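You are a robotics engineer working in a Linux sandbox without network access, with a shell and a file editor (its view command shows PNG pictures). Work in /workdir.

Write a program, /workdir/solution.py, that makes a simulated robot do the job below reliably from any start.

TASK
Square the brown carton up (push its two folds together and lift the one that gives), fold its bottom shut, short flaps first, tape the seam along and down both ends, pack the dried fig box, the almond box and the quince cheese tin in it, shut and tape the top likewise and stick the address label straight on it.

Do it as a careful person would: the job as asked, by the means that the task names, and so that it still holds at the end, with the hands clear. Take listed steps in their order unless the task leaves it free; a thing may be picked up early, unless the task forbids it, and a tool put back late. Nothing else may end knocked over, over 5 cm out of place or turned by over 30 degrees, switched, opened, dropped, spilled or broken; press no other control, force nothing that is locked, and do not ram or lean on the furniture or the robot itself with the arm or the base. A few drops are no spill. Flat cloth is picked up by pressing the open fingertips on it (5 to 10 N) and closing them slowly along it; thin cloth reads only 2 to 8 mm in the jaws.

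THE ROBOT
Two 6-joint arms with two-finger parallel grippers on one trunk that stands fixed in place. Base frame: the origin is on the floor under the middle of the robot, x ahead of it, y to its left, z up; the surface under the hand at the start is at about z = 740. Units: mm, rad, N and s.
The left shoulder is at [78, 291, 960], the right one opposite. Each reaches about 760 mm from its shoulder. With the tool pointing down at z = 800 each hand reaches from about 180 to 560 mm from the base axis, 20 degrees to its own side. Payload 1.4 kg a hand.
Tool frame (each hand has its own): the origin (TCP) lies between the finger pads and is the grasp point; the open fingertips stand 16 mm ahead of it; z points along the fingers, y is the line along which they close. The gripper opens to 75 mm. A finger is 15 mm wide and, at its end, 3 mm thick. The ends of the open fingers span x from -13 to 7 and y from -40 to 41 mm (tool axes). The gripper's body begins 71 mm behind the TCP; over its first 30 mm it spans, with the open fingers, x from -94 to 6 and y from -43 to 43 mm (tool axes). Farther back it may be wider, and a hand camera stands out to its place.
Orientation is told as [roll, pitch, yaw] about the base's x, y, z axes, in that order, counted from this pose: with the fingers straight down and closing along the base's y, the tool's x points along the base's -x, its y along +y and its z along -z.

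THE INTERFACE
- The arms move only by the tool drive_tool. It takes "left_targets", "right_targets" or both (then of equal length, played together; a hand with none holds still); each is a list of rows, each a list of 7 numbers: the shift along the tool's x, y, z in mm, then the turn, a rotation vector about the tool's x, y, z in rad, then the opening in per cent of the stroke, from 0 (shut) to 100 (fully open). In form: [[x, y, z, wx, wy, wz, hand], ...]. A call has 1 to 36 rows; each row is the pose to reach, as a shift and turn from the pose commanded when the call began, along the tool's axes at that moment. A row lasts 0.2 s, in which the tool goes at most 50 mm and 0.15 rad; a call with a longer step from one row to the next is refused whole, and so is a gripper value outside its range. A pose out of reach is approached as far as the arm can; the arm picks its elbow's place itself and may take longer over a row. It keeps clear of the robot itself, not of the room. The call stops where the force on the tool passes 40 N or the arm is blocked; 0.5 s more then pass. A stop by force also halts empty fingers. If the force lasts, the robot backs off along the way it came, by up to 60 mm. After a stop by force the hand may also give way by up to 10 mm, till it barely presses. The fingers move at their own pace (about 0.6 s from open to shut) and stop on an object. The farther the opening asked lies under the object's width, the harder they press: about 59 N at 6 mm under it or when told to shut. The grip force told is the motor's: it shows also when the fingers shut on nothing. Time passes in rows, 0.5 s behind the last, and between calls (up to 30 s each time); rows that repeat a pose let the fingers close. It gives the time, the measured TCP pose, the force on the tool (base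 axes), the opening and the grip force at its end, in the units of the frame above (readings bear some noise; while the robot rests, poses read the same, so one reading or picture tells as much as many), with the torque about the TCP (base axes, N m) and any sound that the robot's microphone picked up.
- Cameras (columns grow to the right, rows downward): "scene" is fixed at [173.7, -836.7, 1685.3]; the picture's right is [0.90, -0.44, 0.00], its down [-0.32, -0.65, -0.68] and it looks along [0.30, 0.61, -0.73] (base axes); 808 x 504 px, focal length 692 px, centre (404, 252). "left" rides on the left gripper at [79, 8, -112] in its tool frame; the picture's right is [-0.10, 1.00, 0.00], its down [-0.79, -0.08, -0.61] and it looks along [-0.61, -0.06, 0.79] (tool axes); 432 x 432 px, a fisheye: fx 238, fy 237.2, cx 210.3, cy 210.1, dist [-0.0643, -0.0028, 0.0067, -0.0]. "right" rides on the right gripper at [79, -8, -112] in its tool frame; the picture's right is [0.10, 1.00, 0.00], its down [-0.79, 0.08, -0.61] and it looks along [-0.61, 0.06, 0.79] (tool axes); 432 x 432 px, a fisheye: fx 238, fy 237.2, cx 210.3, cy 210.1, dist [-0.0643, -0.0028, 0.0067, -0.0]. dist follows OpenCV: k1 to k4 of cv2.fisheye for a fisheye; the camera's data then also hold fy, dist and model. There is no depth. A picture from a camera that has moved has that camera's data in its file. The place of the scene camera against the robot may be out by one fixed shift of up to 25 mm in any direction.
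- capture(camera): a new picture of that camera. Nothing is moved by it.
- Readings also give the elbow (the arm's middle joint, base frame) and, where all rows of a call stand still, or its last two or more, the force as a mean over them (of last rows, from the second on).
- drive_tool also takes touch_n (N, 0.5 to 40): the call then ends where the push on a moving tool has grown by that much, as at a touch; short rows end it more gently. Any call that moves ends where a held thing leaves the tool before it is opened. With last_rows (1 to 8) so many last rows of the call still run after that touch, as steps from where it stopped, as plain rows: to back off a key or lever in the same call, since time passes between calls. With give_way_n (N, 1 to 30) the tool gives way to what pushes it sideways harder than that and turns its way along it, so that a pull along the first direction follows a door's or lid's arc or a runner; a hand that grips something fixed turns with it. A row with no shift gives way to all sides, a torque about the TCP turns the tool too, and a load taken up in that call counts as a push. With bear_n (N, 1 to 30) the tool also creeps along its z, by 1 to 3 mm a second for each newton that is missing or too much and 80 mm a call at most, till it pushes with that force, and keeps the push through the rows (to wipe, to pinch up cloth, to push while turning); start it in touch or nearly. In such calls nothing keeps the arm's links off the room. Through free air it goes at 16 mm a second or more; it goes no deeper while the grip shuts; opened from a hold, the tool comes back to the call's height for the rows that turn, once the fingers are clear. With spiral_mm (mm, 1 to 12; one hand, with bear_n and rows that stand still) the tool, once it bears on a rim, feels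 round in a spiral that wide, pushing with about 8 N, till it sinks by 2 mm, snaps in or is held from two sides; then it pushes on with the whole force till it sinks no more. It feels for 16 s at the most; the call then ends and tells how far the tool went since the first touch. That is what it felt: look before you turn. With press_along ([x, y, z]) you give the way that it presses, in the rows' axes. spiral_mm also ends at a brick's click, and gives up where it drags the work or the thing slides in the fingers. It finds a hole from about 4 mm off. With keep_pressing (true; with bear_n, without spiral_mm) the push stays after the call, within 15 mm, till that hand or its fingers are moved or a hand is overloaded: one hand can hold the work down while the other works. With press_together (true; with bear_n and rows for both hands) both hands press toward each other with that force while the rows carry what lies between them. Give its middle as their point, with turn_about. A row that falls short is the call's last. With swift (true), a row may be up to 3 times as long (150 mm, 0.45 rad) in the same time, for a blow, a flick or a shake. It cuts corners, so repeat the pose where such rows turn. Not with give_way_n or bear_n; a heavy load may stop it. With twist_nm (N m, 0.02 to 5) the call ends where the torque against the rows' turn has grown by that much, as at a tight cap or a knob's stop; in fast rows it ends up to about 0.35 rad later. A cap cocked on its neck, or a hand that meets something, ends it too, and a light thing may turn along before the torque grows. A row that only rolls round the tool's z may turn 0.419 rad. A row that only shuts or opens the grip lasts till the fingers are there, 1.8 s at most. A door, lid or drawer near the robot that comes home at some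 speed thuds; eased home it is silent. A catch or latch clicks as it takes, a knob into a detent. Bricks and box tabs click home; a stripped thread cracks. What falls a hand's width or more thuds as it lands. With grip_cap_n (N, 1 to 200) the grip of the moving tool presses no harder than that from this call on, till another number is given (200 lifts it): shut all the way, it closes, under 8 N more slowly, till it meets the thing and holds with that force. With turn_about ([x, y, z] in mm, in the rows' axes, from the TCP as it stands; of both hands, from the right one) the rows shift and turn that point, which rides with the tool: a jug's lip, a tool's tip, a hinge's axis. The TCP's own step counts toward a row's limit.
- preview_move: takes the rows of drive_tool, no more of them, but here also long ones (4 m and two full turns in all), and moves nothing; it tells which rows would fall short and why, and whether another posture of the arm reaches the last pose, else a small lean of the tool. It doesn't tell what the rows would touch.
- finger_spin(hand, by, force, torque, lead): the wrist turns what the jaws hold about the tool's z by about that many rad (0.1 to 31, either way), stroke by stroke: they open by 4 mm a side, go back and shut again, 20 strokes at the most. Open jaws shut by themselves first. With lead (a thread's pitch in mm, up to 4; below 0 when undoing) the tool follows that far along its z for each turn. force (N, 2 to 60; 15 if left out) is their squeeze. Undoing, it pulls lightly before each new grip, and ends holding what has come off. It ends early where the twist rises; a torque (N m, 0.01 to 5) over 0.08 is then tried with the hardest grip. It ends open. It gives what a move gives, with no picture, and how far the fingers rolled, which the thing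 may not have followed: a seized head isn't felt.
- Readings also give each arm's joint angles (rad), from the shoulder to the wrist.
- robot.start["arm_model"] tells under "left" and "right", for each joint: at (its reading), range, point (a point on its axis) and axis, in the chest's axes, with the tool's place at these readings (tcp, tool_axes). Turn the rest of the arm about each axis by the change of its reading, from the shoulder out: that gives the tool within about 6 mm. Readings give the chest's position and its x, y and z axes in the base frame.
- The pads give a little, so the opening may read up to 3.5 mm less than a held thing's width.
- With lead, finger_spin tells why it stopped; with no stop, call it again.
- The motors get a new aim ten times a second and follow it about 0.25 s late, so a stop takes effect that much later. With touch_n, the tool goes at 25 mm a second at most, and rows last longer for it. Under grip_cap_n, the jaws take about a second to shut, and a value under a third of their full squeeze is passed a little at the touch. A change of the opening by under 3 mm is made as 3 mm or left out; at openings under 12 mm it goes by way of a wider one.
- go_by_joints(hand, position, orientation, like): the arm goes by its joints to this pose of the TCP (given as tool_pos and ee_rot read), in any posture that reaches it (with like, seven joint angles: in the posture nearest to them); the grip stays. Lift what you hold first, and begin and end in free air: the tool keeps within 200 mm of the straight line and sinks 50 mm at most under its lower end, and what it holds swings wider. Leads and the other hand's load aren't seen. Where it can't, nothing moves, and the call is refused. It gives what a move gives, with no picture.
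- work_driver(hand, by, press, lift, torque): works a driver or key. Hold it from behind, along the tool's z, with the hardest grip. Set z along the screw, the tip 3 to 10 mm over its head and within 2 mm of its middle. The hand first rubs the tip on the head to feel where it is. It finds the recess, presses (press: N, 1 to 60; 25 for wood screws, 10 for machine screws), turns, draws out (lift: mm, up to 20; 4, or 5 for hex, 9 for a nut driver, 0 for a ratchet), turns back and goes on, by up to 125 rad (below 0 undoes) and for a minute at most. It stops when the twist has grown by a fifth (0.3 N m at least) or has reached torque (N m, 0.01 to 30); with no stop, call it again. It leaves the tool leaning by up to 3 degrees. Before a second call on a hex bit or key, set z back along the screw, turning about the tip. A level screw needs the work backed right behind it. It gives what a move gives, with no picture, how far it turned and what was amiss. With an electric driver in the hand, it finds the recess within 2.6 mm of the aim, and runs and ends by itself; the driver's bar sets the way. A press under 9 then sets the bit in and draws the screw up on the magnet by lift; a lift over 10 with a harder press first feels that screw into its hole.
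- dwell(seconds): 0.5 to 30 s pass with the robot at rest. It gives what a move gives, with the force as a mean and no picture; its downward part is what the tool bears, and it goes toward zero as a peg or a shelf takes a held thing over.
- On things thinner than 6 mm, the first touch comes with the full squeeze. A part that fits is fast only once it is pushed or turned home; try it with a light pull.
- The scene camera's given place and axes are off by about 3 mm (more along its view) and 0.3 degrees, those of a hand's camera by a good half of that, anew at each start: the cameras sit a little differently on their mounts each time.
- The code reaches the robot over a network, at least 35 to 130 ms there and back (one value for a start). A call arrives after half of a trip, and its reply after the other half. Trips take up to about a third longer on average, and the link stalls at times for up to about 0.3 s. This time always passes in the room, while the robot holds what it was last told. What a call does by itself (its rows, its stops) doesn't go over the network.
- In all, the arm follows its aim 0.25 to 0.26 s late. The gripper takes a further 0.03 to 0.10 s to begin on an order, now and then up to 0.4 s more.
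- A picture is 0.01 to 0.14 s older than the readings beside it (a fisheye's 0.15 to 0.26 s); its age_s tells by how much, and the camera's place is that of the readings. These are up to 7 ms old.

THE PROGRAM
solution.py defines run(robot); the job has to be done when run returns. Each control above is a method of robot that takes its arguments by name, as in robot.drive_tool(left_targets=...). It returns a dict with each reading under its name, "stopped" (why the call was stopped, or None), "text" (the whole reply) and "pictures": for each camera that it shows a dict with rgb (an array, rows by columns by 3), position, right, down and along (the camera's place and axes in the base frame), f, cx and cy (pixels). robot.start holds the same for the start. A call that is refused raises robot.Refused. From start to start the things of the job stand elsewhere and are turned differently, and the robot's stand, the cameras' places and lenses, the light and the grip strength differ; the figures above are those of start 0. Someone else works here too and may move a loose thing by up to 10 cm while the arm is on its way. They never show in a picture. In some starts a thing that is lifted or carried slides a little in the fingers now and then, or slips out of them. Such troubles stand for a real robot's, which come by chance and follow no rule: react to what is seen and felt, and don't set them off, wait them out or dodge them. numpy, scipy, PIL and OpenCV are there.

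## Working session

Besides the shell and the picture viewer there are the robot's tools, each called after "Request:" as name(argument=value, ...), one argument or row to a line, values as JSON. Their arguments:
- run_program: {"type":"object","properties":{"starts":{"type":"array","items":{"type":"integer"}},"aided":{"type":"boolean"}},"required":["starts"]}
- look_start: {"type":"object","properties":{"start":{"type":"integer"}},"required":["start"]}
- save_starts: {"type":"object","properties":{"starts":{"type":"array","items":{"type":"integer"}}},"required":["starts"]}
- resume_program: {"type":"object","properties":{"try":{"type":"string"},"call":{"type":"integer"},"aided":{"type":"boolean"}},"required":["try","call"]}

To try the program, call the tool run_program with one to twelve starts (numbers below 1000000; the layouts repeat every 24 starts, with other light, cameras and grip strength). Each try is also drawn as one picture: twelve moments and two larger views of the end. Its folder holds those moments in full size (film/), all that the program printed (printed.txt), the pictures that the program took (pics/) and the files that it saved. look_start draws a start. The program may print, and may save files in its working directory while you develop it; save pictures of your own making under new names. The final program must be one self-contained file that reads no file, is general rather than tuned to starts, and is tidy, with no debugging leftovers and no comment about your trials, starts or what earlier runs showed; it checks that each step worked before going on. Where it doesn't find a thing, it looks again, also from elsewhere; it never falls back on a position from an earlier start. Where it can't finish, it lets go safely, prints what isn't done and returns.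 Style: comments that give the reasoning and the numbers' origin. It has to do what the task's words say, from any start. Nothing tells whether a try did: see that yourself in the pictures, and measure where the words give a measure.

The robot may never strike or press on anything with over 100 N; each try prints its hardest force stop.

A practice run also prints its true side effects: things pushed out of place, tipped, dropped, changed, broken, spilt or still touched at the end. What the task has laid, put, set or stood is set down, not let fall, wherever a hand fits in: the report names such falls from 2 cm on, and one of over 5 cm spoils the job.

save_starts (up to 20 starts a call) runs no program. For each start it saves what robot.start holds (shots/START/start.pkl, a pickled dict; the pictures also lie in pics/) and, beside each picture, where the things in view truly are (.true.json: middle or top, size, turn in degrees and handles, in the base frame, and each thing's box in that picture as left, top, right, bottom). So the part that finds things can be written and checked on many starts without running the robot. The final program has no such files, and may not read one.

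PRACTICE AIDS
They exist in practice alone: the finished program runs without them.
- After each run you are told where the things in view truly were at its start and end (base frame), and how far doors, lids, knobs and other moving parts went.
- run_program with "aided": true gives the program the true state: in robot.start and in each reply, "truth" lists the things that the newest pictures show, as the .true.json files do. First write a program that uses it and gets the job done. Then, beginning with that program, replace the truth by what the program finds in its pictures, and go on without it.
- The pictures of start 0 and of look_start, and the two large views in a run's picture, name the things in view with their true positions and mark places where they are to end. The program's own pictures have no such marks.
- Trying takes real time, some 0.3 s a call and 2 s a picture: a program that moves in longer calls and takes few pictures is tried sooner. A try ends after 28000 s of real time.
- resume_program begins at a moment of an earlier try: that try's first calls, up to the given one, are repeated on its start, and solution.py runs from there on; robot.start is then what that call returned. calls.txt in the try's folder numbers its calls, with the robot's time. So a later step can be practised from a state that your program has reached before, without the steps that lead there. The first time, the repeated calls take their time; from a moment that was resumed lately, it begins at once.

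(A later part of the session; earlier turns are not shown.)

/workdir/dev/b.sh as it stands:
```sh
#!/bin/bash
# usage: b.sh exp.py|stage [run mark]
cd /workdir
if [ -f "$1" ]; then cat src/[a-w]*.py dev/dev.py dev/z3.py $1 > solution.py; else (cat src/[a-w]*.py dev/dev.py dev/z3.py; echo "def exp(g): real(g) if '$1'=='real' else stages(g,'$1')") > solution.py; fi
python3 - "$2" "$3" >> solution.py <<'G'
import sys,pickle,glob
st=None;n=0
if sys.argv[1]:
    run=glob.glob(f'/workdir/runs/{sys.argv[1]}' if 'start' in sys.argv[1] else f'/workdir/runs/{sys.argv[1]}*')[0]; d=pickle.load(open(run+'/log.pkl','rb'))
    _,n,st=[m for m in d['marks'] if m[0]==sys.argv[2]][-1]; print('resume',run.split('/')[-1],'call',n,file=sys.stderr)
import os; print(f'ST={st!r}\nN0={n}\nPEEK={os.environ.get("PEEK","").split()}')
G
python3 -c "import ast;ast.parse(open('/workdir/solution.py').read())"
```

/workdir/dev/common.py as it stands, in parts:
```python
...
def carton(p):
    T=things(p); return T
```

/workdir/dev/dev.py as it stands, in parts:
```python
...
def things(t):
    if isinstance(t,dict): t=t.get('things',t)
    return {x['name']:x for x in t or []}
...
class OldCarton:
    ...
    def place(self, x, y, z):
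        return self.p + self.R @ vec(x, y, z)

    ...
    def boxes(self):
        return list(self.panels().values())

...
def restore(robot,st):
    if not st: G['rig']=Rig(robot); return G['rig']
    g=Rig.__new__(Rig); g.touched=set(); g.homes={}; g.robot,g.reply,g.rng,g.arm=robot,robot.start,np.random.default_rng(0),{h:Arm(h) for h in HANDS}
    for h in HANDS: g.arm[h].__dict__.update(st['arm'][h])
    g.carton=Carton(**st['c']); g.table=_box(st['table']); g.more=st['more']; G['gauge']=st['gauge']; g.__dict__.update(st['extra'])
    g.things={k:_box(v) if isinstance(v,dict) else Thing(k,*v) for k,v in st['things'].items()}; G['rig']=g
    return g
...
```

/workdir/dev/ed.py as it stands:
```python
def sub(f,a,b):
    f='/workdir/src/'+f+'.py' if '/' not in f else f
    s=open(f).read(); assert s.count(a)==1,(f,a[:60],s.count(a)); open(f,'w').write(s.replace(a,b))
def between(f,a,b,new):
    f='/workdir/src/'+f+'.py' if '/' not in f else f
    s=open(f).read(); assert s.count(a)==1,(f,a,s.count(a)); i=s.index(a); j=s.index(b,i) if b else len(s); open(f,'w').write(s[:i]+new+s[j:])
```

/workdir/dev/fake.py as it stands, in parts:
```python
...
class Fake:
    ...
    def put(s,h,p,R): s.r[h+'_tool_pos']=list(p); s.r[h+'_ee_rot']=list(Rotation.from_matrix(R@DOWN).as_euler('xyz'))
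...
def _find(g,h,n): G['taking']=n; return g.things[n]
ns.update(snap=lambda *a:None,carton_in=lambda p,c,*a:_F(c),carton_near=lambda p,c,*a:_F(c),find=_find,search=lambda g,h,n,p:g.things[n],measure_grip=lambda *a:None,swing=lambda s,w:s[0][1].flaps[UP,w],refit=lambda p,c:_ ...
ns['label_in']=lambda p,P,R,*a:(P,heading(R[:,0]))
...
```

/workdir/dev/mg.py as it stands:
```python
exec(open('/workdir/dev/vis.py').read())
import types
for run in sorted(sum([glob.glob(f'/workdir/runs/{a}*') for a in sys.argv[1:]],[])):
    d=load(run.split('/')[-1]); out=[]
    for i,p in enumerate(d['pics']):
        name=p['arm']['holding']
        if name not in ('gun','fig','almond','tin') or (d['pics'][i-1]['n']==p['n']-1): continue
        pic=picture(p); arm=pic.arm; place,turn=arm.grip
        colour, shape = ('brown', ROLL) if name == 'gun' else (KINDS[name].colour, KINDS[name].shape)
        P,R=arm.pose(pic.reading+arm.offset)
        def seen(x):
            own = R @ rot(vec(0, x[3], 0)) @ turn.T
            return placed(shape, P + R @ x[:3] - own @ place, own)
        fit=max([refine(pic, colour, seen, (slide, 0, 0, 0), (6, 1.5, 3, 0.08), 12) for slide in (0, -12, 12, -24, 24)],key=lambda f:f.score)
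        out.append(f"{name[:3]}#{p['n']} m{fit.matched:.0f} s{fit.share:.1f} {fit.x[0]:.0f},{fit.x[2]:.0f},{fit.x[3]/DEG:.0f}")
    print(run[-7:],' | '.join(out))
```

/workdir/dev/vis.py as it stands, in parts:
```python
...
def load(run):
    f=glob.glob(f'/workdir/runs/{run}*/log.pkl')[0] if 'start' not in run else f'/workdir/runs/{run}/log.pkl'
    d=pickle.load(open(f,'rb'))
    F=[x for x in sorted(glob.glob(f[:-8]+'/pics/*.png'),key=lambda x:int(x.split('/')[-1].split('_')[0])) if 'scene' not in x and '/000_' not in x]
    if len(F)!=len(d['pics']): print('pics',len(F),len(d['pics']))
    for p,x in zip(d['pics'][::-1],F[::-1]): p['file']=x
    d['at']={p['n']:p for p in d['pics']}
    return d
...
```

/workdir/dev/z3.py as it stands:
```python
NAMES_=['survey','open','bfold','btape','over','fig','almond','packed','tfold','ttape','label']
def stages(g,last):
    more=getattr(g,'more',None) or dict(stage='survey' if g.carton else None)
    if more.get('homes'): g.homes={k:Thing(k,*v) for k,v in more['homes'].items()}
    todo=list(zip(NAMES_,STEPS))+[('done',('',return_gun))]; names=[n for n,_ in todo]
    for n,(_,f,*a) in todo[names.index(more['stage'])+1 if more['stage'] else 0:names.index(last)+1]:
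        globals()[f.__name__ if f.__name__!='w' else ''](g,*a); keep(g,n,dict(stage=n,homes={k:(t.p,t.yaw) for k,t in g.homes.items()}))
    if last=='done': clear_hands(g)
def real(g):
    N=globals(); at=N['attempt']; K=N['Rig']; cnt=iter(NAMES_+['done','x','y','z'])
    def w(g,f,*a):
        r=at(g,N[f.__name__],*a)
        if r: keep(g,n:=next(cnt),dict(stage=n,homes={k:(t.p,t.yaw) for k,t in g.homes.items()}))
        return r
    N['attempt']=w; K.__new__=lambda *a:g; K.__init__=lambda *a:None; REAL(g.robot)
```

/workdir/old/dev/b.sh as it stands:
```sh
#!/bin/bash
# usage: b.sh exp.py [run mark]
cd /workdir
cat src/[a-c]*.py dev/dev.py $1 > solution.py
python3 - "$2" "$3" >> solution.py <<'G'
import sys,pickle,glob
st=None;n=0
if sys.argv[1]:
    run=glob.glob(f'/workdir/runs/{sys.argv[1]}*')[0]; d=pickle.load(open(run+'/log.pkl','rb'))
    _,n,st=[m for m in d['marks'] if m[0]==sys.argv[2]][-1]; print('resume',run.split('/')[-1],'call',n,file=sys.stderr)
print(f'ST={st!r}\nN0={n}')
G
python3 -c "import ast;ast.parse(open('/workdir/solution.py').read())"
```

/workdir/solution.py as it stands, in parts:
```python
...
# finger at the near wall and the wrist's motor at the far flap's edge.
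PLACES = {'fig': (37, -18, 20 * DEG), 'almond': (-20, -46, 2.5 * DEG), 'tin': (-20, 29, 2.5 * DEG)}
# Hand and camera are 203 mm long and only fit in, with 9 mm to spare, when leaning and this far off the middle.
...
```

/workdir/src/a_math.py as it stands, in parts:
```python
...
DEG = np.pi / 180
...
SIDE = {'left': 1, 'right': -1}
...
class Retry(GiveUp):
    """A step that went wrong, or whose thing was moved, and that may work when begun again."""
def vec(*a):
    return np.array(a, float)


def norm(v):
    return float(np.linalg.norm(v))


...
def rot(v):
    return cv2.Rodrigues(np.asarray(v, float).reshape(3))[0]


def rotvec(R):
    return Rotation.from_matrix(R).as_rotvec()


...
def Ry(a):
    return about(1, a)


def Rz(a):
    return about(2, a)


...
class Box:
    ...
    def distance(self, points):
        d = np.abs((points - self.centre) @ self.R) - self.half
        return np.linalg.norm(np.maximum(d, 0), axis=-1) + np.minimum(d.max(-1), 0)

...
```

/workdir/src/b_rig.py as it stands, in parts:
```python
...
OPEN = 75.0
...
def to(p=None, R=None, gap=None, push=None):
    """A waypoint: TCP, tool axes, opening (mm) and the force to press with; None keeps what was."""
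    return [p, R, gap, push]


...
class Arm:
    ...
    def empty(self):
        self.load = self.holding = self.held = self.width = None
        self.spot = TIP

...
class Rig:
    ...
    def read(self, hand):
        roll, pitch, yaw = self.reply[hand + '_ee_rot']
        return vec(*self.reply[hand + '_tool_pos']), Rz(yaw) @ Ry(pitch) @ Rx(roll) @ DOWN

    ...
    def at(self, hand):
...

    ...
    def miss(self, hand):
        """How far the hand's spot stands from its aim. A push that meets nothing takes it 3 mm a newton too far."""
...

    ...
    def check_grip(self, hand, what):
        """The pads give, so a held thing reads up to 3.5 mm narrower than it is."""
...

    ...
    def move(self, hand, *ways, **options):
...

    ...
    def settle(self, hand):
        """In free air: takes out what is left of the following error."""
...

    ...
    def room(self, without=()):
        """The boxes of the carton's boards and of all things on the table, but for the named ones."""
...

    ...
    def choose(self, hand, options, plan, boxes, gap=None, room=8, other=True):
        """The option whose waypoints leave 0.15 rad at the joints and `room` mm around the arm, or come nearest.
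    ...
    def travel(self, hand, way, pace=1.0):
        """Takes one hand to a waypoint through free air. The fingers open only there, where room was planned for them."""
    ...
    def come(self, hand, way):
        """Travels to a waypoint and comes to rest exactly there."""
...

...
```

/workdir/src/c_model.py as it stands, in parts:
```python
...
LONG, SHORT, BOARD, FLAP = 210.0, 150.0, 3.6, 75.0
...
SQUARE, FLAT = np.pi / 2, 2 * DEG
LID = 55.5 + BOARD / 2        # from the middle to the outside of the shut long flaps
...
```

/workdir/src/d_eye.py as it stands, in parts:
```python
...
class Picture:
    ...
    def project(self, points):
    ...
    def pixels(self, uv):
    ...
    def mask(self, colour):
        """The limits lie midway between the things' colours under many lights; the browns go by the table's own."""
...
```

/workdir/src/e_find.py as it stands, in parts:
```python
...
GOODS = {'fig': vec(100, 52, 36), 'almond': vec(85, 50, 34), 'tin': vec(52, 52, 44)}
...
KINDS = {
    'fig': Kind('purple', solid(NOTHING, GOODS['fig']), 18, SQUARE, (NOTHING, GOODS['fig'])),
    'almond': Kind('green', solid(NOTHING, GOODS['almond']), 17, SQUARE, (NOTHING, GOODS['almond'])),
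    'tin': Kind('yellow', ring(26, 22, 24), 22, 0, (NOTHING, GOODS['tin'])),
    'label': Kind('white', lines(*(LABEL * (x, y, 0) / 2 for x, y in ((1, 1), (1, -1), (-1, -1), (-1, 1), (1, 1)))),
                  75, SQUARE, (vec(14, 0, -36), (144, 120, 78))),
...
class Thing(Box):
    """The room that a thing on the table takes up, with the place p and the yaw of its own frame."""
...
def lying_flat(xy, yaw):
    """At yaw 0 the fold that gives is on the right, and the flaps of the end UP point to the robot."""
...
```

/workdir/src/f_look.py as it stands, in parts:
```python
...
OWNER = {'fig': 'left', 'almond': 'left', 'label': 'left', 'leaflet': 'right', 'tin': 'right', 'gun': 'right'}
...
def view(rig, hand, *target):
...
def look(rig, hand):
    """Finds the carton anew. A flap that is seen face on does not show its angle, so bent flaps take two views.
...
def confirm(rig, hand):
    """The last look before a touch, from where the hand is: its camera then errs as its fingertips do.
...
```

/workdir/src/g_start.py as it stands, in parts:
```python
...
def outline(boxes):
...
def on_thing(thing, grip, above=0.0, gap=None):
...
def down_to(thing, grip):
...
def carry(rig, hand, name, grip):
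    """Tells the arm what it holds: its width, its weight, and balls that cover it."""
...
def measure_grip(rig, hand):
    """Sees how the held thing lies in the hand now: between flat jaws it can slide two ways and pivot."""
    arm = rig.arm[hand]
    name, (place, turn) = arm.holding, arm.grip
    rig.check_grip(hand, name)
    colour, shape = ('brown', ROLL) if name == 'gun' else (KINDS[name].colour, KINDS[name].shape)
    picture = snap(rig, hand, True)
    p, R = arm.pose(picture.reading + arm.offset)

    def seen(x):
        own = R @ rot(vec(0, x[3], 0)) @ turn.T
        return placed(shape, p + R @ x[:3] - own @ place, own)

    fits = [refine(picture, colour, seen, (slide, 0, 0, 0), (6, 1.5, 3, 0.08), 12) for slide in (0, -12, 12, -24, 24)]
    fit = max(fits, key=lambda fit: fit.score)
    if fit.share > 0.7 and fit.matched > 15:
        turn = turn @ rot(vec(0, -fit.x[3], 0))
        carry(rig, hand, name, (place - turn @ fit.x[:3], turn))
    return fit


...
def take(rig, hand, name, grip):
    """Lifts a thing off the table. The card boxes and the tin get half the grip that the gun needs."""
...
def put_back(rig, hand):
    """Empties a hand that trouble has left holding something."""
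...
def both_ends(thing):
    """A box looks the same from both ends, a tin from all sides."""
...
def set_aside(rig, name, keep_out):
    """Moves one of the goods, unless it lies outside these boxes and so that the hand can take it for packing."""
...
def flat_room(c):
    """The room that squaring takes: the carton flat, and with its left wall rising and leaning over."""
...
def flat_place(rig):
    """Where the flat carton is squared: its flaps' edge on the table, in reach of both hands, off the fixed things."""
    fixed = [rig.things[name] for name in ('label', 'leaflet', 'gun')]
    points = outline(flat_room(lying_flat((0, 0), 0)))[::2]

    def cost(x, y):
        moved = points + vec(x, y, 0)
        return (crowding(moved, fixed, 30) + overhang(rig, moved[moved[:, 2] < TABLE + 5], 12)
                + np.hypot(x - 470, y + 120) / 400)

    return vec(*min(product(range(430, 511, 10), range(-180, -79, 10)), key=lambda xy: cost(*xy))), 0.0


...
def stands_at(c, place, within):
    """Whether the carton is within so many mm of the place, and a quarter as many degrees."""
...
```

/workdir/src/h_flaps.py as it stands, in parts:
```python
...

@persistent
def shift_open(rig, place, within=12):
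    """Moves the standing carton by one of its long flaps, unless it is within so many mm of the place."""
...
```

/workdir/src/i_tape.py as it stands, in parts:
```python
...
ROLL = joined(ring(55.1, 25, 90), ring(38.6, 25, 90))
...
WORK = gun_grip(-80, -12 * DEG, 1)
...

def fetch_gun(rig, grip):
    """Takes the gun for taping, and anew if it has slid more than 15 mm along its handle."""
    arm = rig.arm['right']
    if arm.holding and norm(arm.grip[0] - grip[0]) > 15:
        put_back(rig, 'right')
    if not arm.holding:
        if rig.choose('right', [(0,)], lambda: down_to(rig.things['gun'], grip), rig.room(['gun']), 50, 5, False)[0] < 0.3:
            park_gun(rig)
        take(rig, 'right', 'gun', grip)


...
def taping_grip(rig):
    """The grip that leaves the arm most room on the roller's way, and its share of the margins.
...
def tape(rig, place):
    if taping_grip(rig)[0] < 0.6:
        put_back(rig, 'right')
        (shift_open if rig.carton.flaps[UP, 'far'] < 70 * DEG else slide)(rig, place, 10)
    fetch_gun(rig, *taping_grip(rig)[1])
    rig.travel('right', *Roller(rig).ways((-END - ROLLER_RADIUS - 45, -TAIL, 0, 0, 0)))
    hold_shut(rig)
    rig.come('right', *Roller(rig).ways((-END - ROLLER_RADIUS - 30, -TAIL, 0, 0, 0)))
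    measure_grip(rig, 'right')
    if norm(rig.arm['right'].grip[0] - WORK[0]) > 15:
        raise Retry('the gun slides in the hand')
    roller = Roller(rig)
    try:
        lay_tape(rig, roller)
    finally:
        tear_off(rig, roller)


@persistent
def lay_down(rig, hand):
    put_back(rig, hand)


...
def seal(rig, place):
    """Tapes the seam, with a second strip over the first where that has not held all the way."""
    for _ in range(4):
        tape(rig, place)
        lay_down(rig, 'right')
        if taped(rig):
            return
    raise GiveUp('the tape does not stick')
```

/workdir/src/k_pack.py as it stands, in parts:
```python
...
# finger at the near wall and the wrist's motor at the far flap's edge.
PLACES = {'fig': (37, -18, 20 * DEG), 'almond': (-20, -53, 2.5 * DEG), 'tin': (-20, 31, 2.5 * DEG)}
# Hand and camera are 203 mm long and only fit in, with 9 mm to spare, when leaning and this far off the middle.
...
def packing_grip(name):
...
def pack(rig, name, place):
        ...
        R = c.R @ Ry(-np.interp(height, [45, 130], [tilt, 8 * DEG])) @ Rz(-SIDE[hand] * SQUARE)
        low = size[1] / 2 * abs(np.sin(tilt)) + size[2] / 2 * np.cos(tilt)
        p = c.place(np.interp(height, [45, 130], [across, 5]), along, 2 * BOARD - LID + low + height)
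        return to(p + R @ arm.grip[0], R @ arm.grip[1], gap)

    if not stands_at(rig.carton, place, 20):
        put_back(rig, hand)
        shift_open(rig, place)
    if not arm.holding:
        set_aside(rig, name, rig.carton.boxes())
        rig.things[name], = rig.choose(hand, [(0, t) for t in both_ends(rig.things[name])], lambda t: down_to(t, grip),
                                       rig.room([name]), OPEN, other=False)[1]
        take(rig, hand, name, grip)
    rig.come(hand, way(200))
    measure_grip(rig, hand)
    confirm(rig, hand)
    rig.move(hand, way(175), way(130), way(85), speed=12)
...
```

View /workdir/v/s.png

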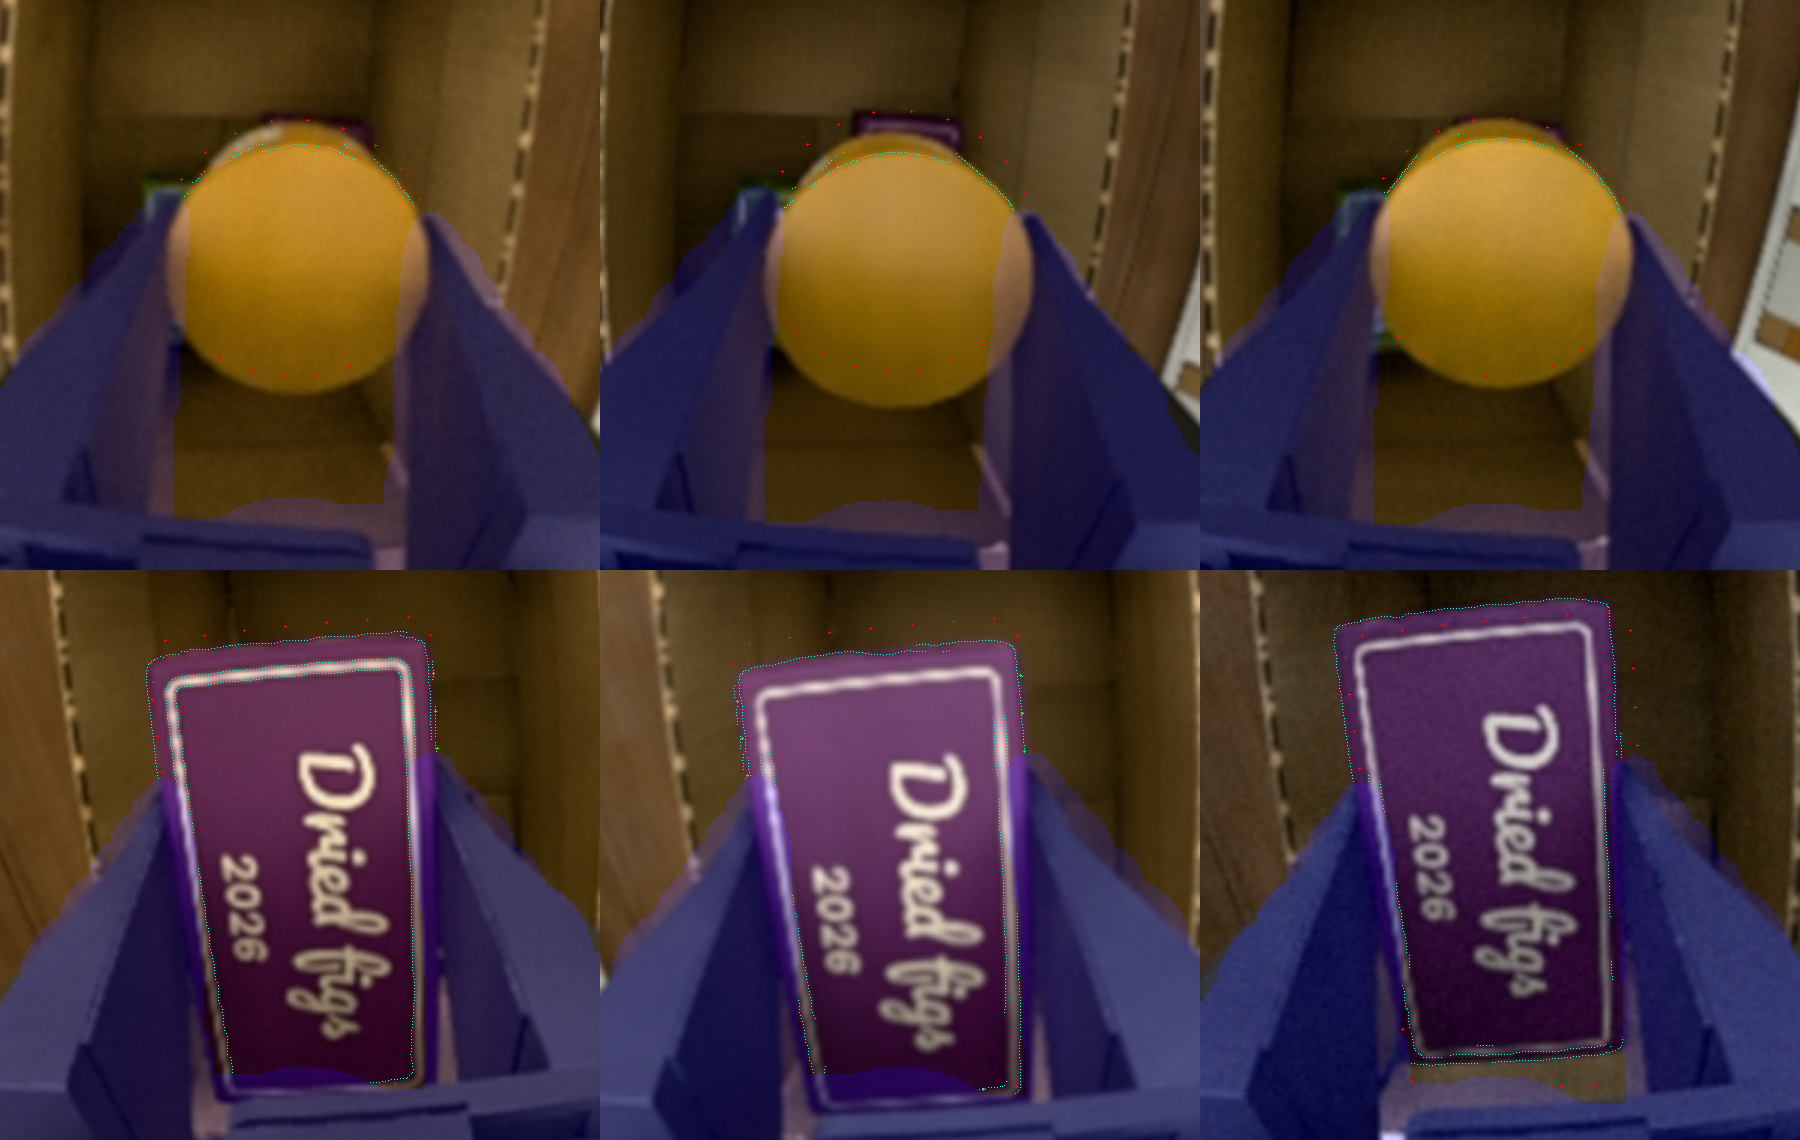

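```bash
cd /workdir && export OMP_NUM_THREADS=1 && sed -i "s/colour, shape = ('brown', ROLL) if name == 'gun' else (KINDS\[name\].colour, KINDS\[name\].shape)/colour, shape = {'gun': ('brown', ROLL), 'tin': ('brown', ring(26, 22, 60))}.get(name, (KINDS[name].colour, KINDS[name].shape))/; s/if name not in ('gun',/if name not in (/" dev/mg.py && python3 dev/mg.py 080 074
```

```text
_start0 tin#72 m31 s0.9 -2,1,-0 | fig#87 m31 s0.9 -9,2,0 | fig#435 m13 s1.0 -3,0,-1 | alm#454 m25 s0.9 2,3,-0 | tin#488 m32 s0.9 -3,-2,0
_start1 tin#70 m37 s1.0 -1,3,2 | alm#85 m24 s1.0 -9,0,2 | fig#430 m15 s0.9 -2,2,0 | alm#449 m22 s0.8 -3,1,-0 | tin#483 m34 s0.9 -2,-2,-2
_start2 
_start3 tin#72 m30 s0.9 -2,2,0 | alm#86 m30 s1.0 -4,3,1 | fig#99 m26 s0.9 -6,0,0 | fig#472 m13 s1.0 -3,1,-1 | alm#491 m20 s0.8 -4,1,-0 | tin#525 m29 s0.8 -3,-1,-0
_start4 tin#71 m32 s0.9 0,2,3 | fig#85 m31 s0.9 -7,3,1 | fig#427 m13 s1.0 -3,-0,0 | alm#446 m25 s1.0 -5,1,2 | tin#480 m36 s0.9 -2,-0,0
_start5 alm#82 m27 s0.9 -5,1,1 | tin#97 m26 s0.8 -1,2,2 | fig#111 m25 s1.0 -4,2,0 | fig#471 m16 s0.9 -2,1,0 | alm#490 m23 s0.9 -3,0,2 | tin#525 m29 s0.8 -6,-0,-0
_start6 tin#72 m31 s0.9 -3,3,4 | fig#86 m24 s0.9 -3,3,1 | fig#412 m13 s0.9 -3,-0,-0 | alm#431 m25 s0.9 1,2,-0 | tin#466 m30 s0.9 -2,-2,-2
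_start7 tin#71 m27 s0.8 -1,1,2 | fig#469 m10 s0.6 1,-0,0 | alm#488 m24 s1.0 -4,-1,-1 | tin#522 m28 s0.8 -5,-1,-1
start10 tin#72 m31 s0.9 -2,0,2 | fig#86 m32 s1.0 -4,2,1
start11 tin#79 m23 s0.7 -1,1,2 | fig#93 m28 s0.9 -6,2,2 | fig#421 m13 s0.9 -3,-0,0 | alm#440 m22 s0.8 3,2,-1 | tin#475 m27 s0.8 -5,0,0
start12 tin#71 m31 s0.9 -1,1,3 | alm#85 m31 s1.0 -5,1,1 | fig#98 m31 s0.9 -2,2,1 | fig#426 m13 s1.0 -1,0,-0 | alm#446 m21 s0.8 -0,1,0 | tin#480 m29 s0.8 -8,-2,-2
start13 tin#72 m30 s0.9 -2,2,1 | fig#96 m14 s0.4 11,1,1
start15 tin#72 m31 s0.9 0,3,1 | fig#86 m22 s0.9 -7,1,0 | alm#99 m25 s0.8 -7,3,3 | fig#444 m21 s0.6 -1,2,-3 | fig#457 m13 s1.0 -1,0,-1 | alm#476 m26 s0.9 1,2,0 | tin#510 m30 s0.8 -5,-4,-3
start16 tin#88 m31 s0.9 1,-0,3 | fig#113 m29 s0.9 -9,1,0 | fig#435 m13 s0.8 -1,0,0 | alm#455 m24 s1.0 -3,0,2 | tin#489 m33 s0.9 -2,-0,-2
start17 tin#71 m30 s0.9 -2,1,2 | alm#85 m30 s1.0 -4,3,2 | fig#98 m30 s0.9 -8,3,1 | fig#471 m24 s0.7 -9,1,1 | fig#484 m13 s1.0 -1,-0,0 | alm#504 m24 s0.9 -1,2,2 | tin#538 m30 s0.9 -4,-3,-0
start18 tin#87 m33 s0.9 2,2,3 | alm#101 m29 s1.0 -5,1,2 | fig#446 m5 s0.8 -25,1,0 | alm#465 m25 s1.0 -5,1,2 | tin#499 m35 s0.9 -1,1,1
start19 tin#71 m30 s0.9 0,2,2 | fig#85 m35 s1.0 -0,1,1 | fig#428 m15 s1.0 -2,1,-1 | alm#447 m28 s1.0 -1,0,0 | tin#481 m31 s0.9 -1,-1,-0
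_start2 tin#71 m29 s0.9 -0,1,2 | fig#86 m10 s0.5 7,0,-3 | alm#109 m29 s1.0 -5,1,1
start20 tin#72 m31 s0.9 -1,1,3 | alm#96 m13 s0.6 -0,1,-0 | fig#421 m10 s0.6 3,-1,1 | alm#440 m18 s0.7 -6,1,0 | tin#474 m31 s0.9 -5,3,2
_start8 tin#88 m32 s0.9 1,1,0 | fig#102 m37 s1.0 -4,3,1 | fig#421 m8 s0.9 -4,-1,1 | alm#440 m24 s0.9 -2,3,-1 | tin#475 m29 s0.9 -3,-1,-1
```

```bash
cd /workdir && export OMP_NUM_THREADS=1 && python3 - <<'E'
exec(open('dev/ed.py').read())
sub('g_start','''    colour, shape = ('brown', ROLL) if name == 'gun' else (KINDS[name].colour, KINDS[name].shape)
''','''    colour = 'brown' if name in ('gun', 'tin') else KINDS[name].colour        # in the hand's shade, yellow looks brown
    shape = ROLL if name == 'gun' else KINDS[name].shape
''')
sub('g_start','''    if fit.share > 0.7 and fit.matched > 15:
        turn = turn @ rot(vec(0, -fit.x[3], 0))
        carry(rig, hand, name, (place - turn @ fit.x[:3], turn))
    return fit
''','''    if fit.share > 0.7 and fit.matched > 9:
        turn = turn @ rot(vec(0, -fit.x[3], 0))
        carry(rig, hand, name, (place - turn @ fit.x[:3], turn))


def has_slid(arm, grip):
    """Whether the held thing lies more than 12 mm or 14 degrees off this grip."""
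    return arm.holding and (norm(arm.grip[0] - grip[0]) > 12 or norm(rotvec(arm.grip[1] @ grip[1].T)) > 14 * DEG)
''')
between('i_tape','def fetch_gun','    if not arm.holding:','''def fetch_gun(rig, grip):
    """Takes the gun for taping, and anew if it has slid in the hand."""
    arm = rig.arm['right']
    if has_slid(arm, grip):
        put_back(rig, 'right')
''')
sub('i_tape','''    fetch_gun(rig, *taping_grip(rig)[1])
''','''    grip, = taping_grip(rig)[1]
    fetch_gun(rig, grip)
''')
sub('i_tape','''    if norm(rig.arm['right'].grip[0] - WORK[0]) > 15:''','''    if has_slid(rig.arm['right'], grip):''')
sub('i_tape','''def lay_down(rig, hand):
    put_back(rig, hand)
''','''def lay_down(rig):
    """The gun is levelled beside the carton before it goes down: the direct way would swing it out to the table's edge."""
    arm, gun = rig.arm['right'], rig.things['gun']
    if arm.holding:
        rig.travel('right', on_thing(gun.at(vec(400, -400, gun.p[2]), gun.yaw), arm.grip, 190))
        put(rig, 'right', gun)
''')
sub('i_tape',"lay_down(rig, 'right')","lay_down(rig)")
between('k_pack','@persistent\ndef pack',None,'''def stow(rig, name):
    """Sets the held one of the goods on the carton's floor."""
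    hand, size, (across, along, tilt) = OWNER[name], GOODS[name], PLACES[name]
    arm = rig.arm[hand]

    def way(height, aside=0):
        c = rig.carton
        # Above the rim, where the arm is at its longest, the hand leans toward the robot.
        R = c.R @ Ry(-np.interp(height, [45, 130], [tilt, 8 * DEG])) @ Rz(-SIDE[hand] * SQUARE)
        low = size[1] / 2 * abs(np.sin(tilt)) + size[2] / 2 * np.cos(tilt)
        p = c.place(np.interp(height, [45, 130], [across, 5]), along + aside * np.sign(along), 2 * BOARD - LID + low + height)
        return to(p + R @ arm.grip[0], R @ arm.grip[1])

    rig.come(hand, way(200))
    measure_grip(rig, hand)
    if has_slid(arm, packing_grip(name)):
        raise Retry(f'the {name} slides in the hand')
    confirm(rig, hand)
    rig.move(hand, way(175), way(130), way(85), speed=12)
    for aside in (0, 7):      # if it meets a neighbour on the way down, it is tried again nearer to the carton's end
        rig.move(hand, way(45, aside), speed=8, hold=1)
        rig.settle(hand)
        rig.check_grip(hand, name)
        rig.move(hand, way(22, aside), speed=7, hold=1)
        if rig.miss(hand)[2] < 7:
            break
    rig.move(hand, way(4 if across > 0 else 7, aside), speed=7, hold=1)
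    way_out = [way(45, aside), way(130), way(175)]
    rig.things[name] = rig.things[name].at(rig.carton.place(across, along, -30), rig.carton.yaw + SQUARE)
    arm.empty()
    rig.move(hand, to(gap=size[1] + 7), hold=3)
    rig.move(hand, *way_out, speed=12, hold=1)


def in_carton(rig, name):
    """Whether a thing that left the hand in or over the carton shows in it: 4 square cm of its colour, from above."""
    c, hand = rig.carton, OWNER[name]
    if rig.arm[hand].holding or norm((rig.things[name].p - c.p)[:2]) > 150:
        return False
    picture = view(rig, hand, c.p, Z, 260)
    spots = np.array([c.place(x, y, -12) for x, y in product(range(-65, 66, 5), range(-95, 96, 5))])
    count = picture.mask(KINDS[name].colour)[picture.pixels(picture.project(spots))].sum()
    print('in_carton', name, count)
    return True or count > 16


@persistent
def pack(rig, name, place):
    """Packs one of the goods, with the carton at this place."""
    hand, grip = OWNER[name], packing_grip(name)
    if not in_carton(rig, name):
        if has_slid(rig.arm[hand], grip) or not stands_at(rig.carton, place, 20):
            put_back(rig, hand)
        shift_open(rig, place, 20)
        if not rig.arm[hand].holding:
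            set_aside(rig, name, rig.carton.boxes())
            rig.things[name], = rig.choose(hand, [(0, t) for t in both_ends(rig.things[name])], lambda t: down_to(t, grip),
                                           rig.room([name]), OPEN, other=False)[1]
            take(rig, hand, name, grip)
        stow(rig, name)
        if not in_carton(rig, name):
            raise Retry(f'the {name} is not in the carton')
    del rig.things[name]
    look(rig, hand)
''')
sub('k_pack',"'tin': (-20, 31, 2.5 * DEG)","'tin': (-20, 29, 2.5 * DEG)")
E
grep -n "def view\|def _find\|^ns.update" dev/fake.py | head -3; sed -i "s/taped=lambda g:\[g.touched.clear()\]/taped=lambda g:[g.touched.clear()],in_carton=lambda g,n:not g.arm[OWNER[n]].holding and norm((g.things[n].p-g.carton.p)[:2])<150 and not aim_camera(g,OWNER[n],g.carton.p,Z,260)/" dev/fake.py; dev/b.sh done; (python3 dev/fake.py -q 2 10 13 21 > /tmp/f1.txt 2>&1 & python3 dev/fake.py -q 1 5 22 23 > /tmp/f2.txt 2>&1; wait); cat /tmp/f1.txt /tmp/f2.txt | grep -E "=====|!!|GIVE|TOO|Error|line |choose . (0\.[0-5]|-[0-9]\.)" | cut -c1-170
```

```text
46:def _find(g,h,n): G['taking']=n; return g.things[n]
47:ns.update(snap=lambda *a:None,carton_in=lambda p,c,*a:_F(c),carton_near=lambda p,c,*a:_F(c),find=_find,search=lambda g,h,n,p:g.things[n],measure_grip=lambda *a:None,swing=lambda s,w:s[0][1].flaps[UP,w],refit=lambda p,c:_F(c),taped=lambda g:[g.touched.clear()],show=lambda *a:None)
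========= 2
   choose l -2.60 (almond@[472 250]81 ([-23   0  17] R))
========= 10
   choose l 0.38 (30d)
   !! t=96 square:1720 apart 84 reach {'l': 0.77} obst {'l': (221, 'tin')} stand {'l': -7}
   !! t=98 square:1721 apart 93 reach {'l': 0.78} obst {'l': (221, 'tin')} stand {'l': -7}
   !! t=99 square:1722 apart 96 reach {'l': 0.76} obst {'l': (220, 'tin')} stand {'l': -4}
   !! t=113 square:1727 apart 17 reach {'r': 0.39} obst {'r': (99, 'tin')} stand {'r': 60}
   !! t=153 square:1729 apart 18 reach {'r': 0.41} obst {'r': (207, 'tin')} stand {'r': 108}
========= 13
========= 21
========= 1
   !! t=91 square:1720 apart 130 reach {'l': 0.78} obst {'l': (165, 'fig')} stand {'l': 0}
   !! t=93 square:1721 apart 136 reach {'l': 0.78} obst {'l': (165, 'fig')} stand {'l': 0}
   !! t=94 square:1722 apart 138 reach {'l': 0.78} obst {'l': (165, 'fig')} stand {'l': 2}
   choose l 0.09 ((-15 25d 75d))
   choose l 0.34 ((-40 35d 30d))
========= 5
       choose l 0.59 (-30 -7d -30d 15d)
   choose l 0.49 ((-15 25d 45d))
   choose l 0.59 ((-40 25d 45d))
========= 22
     choose l 0.22 ([-45 -25   6] -60d 24d)
   !! t=99 square:1720 apart 129 reach {'l': 0.78} obst {'l': (250, 'tin')} stand {'l': -1}
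   !! t=100 square:1721 apart 135 reach {'l': 0.78} obst {'l': (250, 'tin')} stand {'l': -1}
   !! t=101 square:1722 apart 137 reach {'l': 0.78} obst {'l': (246, 'tin')} stand {'l': 1}
========= 23
   choose l -3.59 (almond@[412 348]190)
```

```bash
cd /workdir && export OMP_NUM_THREADS=1 && cat > /tmp/a.py <<'E'
exec(open('dev/hb.py').read().split("if __name__")[0])
S=pickle.load(open('dev/surveys.pkl','rb'))
for k in range(24):
    g=restore(types.SimpleNamespace(start={}),pickle.loads(S[k])); g.things['gun']=Thing('gun',vec(415,-590,769),.6)
    pl=flat_place(g); pts=outline(flat_room(lying_flat((0,0),0)))
    f=lambda x,y:round(min(g.things[n].distance(pts+vec(x,y,0)).min() for n in('label','leaflet','gun')))
    print(k,pl[0],f(*pl[0]),'at 450:',f(450,pl[0][1]),'450,-190',f(450,-190),'edge',g.table.centre[0]-g.table.half[0])
E
python3 /tmp/a.py
```

```text
0 [ 470. -120.] 31 at 450: 31 450,-190 89 edge 310.0
1 [ 460. -120.] 33 at 450: 42 450,-190 43 edge 190.0
2 [ 470. -120.] 43 at 450: 44 450,-190 100 edge 270.0
3 [ 460. -140.] 29 at 450: 28 450,-190 48 edge 270.0
4 [ 470. -120.] 32 at 450: 33 450,-190 91 edge 190.0
5 [ 500. -120.] 57 at 450: 61 450,-190 108 edge 350.0
6 [ 470. -160.] 31 at 450: 31 450,-190 53 edge 310.0
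7 [ 470. -120.] 53 at 450: 53 450,-190 108 edge 250.0
8 [ 470. -120.] 82 at 450: 82 450,-190 108 edge 300.0
9 [ 470. -120.] 52 at 450: 72 450,-190 72 edge 310.0
10 [ 430. -180.] 2 at 450: 0 450,-190 10 edge 240.0
11 [ 470. -120.] 51 at 450: 51 450,-190 108 edge 253.0
12 [ 470. -170.] 36 at 450: 36 450,-190 51 edge 240.0
13 [ 470. -180.] 30 at 450: 34 450,-190 41 edge 250.0
14 [ 470. -120.] 79 at 450: 98 450,-190 108 edge 310.0
15 [ 470. -120.] 36 at 450: 36 450,-190 97 edge 310.0
16 [ 470. -120.] 77 at 450: 77 450,-190 108 edge 225.0
17 [ 450. -130.] 34 at 450: 34 450,-190 64 edge 270.0
18 [ 470. -120.] 120 at 450: 133 450,-190 108 edge 247.0
19 [ 470. -120.] 52 at 450: 57 450,-190 108 edge 310.0
20 [ 470. -140.] 33 at 450: 32 450,-190 73 edge 251.0
21 [ 470. -120.] 66 at 450: 70 450,-190 108 edge 310.0
22 [ 460. -120.] 35 at 450: 43 450,-190 91 edge 310.0
23 [ 470. -120.] 108 at 450: 115 450,-190 108 edge 279.0
```

```bash
cd /workdir && export OMP_NUM_THREADS=1 && sed -i 's/product(range(430, 511, 10), range(-180, -79, 10))/product(range(450, 511, 10), range(-200, -79, 10))/' src/g_start.py && dev/b.sh open && python3 dev/fake.py 10 13 2>&1 | grep -A12 -E "^square" | cut -c1-150; dev/b.sh over;  python3 dev/fake.py 10 2>&1 | grep -A22 -E "^tumble" | cut -c1-150 | head -50
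```

```text
square ([ 470 -190] 0d) t=65 #37
  drag ([ 470 -190] 0d) t=65 #37
     choose l -125.00 ([  0 -25   6] -180d 0d)
     choose r 1.00 ([  0 -25   6] -90d 0d)
     choose r 0.91 (0d 0d 0d 1)
   choose l 1.00 (40d)
   choose r 1.00 (35d 0d)
   choose r 1.00 (0d 0d 0d 1)
stand_up [452 -94] 5d t=169 #65
   choose l 1.00 (1 25d 64d 40)
   choose r -125.00 (-1 20d 52d 40)
   choose l 1.00 (0d 0d 45d 1)
== mark open call 79 t=204 cpu 5
--
square ([ 470 -180] 0d) t=67 #38
  drag ([ 470 -180] 0d) t=67 #38
     choose l -125.00 ([  0 -25   6] -180d 0d)
     choose r 1.00 ([  0 -25   6] 30d 0d)
     choose r 1.00 (0d 0d 0d 1)
   choose l 1.00 (40d)
   choose r 1.00 (35d 0d)
   choose r 1.00 (0d 0d 0d 1)
stand_up [452 -94] 5d t=179 #68
   choose l 1.00 (1 20d 64d 40)
   choose r -125.00 (-1 20d 52d 40)
   choose l 1.00 (0d 0d 45d 1)
== mark open call 82 t=211 cpu 8
tumble  t=630 #239
   choose l 1.00 ((-15 20d 45d))
   choose r 1.00 ((-15 40d 45d))
   choose l 1.00 ((-40 15d 45d))
   choose r 1.00 ((-40 40d 45d))
   choose l 1.00 ((-65 15d 45d))
   choose r 1.00 ((-65 40d 45d))
   choose l 1.00 ((-90 10d 45d))
   choose r 1.00 ((-90 40d 45d))
   choose l 1.00 ((-65 15d 45d))
   choose r 1.00 ((-65 40d 45d))
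   choose r 1.00 (0d 0d 0d 1)
tumble  t=670 #258
   choose l 1.00 ((-15 20d 30d))
   choose r 1.00 ((-15 30d 45d))
   choose l 1.00 ((-40 15d 30d))
   choose r 1.00 ((-40 30d 45d))
   choose l 1.00 ((-65 15d 45d))
   choose r 1.00 ((-65 30d 45d))
   choose l 1.00 ((-90 10d 45d))
   choose r 1.00 ((-90 35d 30d))
   choose l 1.00 ((-65 15d 45d))
   choose r 1.00 ((-65 30d 45d))
   choose r 1.00 (0d 0d 0d 1)
== mark over call 277 t=707 cpu 25
sim 707 cpu 24
```

```bash
cd /workdir && cat dev/b.sh && dev/b.sh real && wc -l solution.py src/*.py && tail -5 solution.py && ls runs 2>/dev/null | tail -5; ls
```

```text
#!/bin/bash
# usage: b.sh exp.py|stage [run mark]
cd /workdir
if [ -f "$1" ]; then cat src/[a-w]*.py dev/dev.py dev/z3.py $1 > solution.py; else (cat src/[a-w]*.py dev/dev.py dev/z3.py; echo "def exp(g): real(g) if '$1'=='real' else stages(g,'$1')") > solution.py; fi
python3 - "$2" "$3" >> solution.py <<'G'
import sys,pickle,glob
st=None;n=0
if sys.argv[1]:
    run=glob.glob(f'/workdir/runs/{sys.argv[1]}' if 'start' in sys.argv[1] else f'/workdir/runs/{sys.argv[1]}*')[0]; d=pickle.load(open(run+'/log.pkl','rb'))
    _,n,st=[m for m in d['marks'] if m[0]==sys.argv[2]][-1]; print('resume',run.split('/')[-1],'call',n,file=sys.stderr)
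import os; print(f'ST={st!r}\nN0={n}\nPEEK={os.environ.get("PEEK","").split()}')
G
python3 -c "import ast;ast.parse(open('/workdir/solution.py').read())"
  2893 solution.py
   210 src/a_math.py
   444 src/b_rig.py
    95 src/c_model.py
   228 src/d_eye.py
   277 src/e_find.py
   149 src/f_look.py
   382 src/g_start.py
   231 src/h_flaps.py
   275 src/i_tape.py
    81 src/j_turn.py
    80 src/k_pack.py
   112 src/l_label.py
    57 src/m_job.py
  5514 total
    N['attempt']=w; K.__new__=lambda *a:g; K.__init__=lambda *a:None; REAL(g.robot)
def exp(g): real(g) if 'real'=='real' else stages(g,'real')
ST=None
N0=0
PEEK=[]
080_start18
080_start19
080_start2
080_start20
080_start8
dev
old
pics
runs
shots
solution.py
src
start0
v
```

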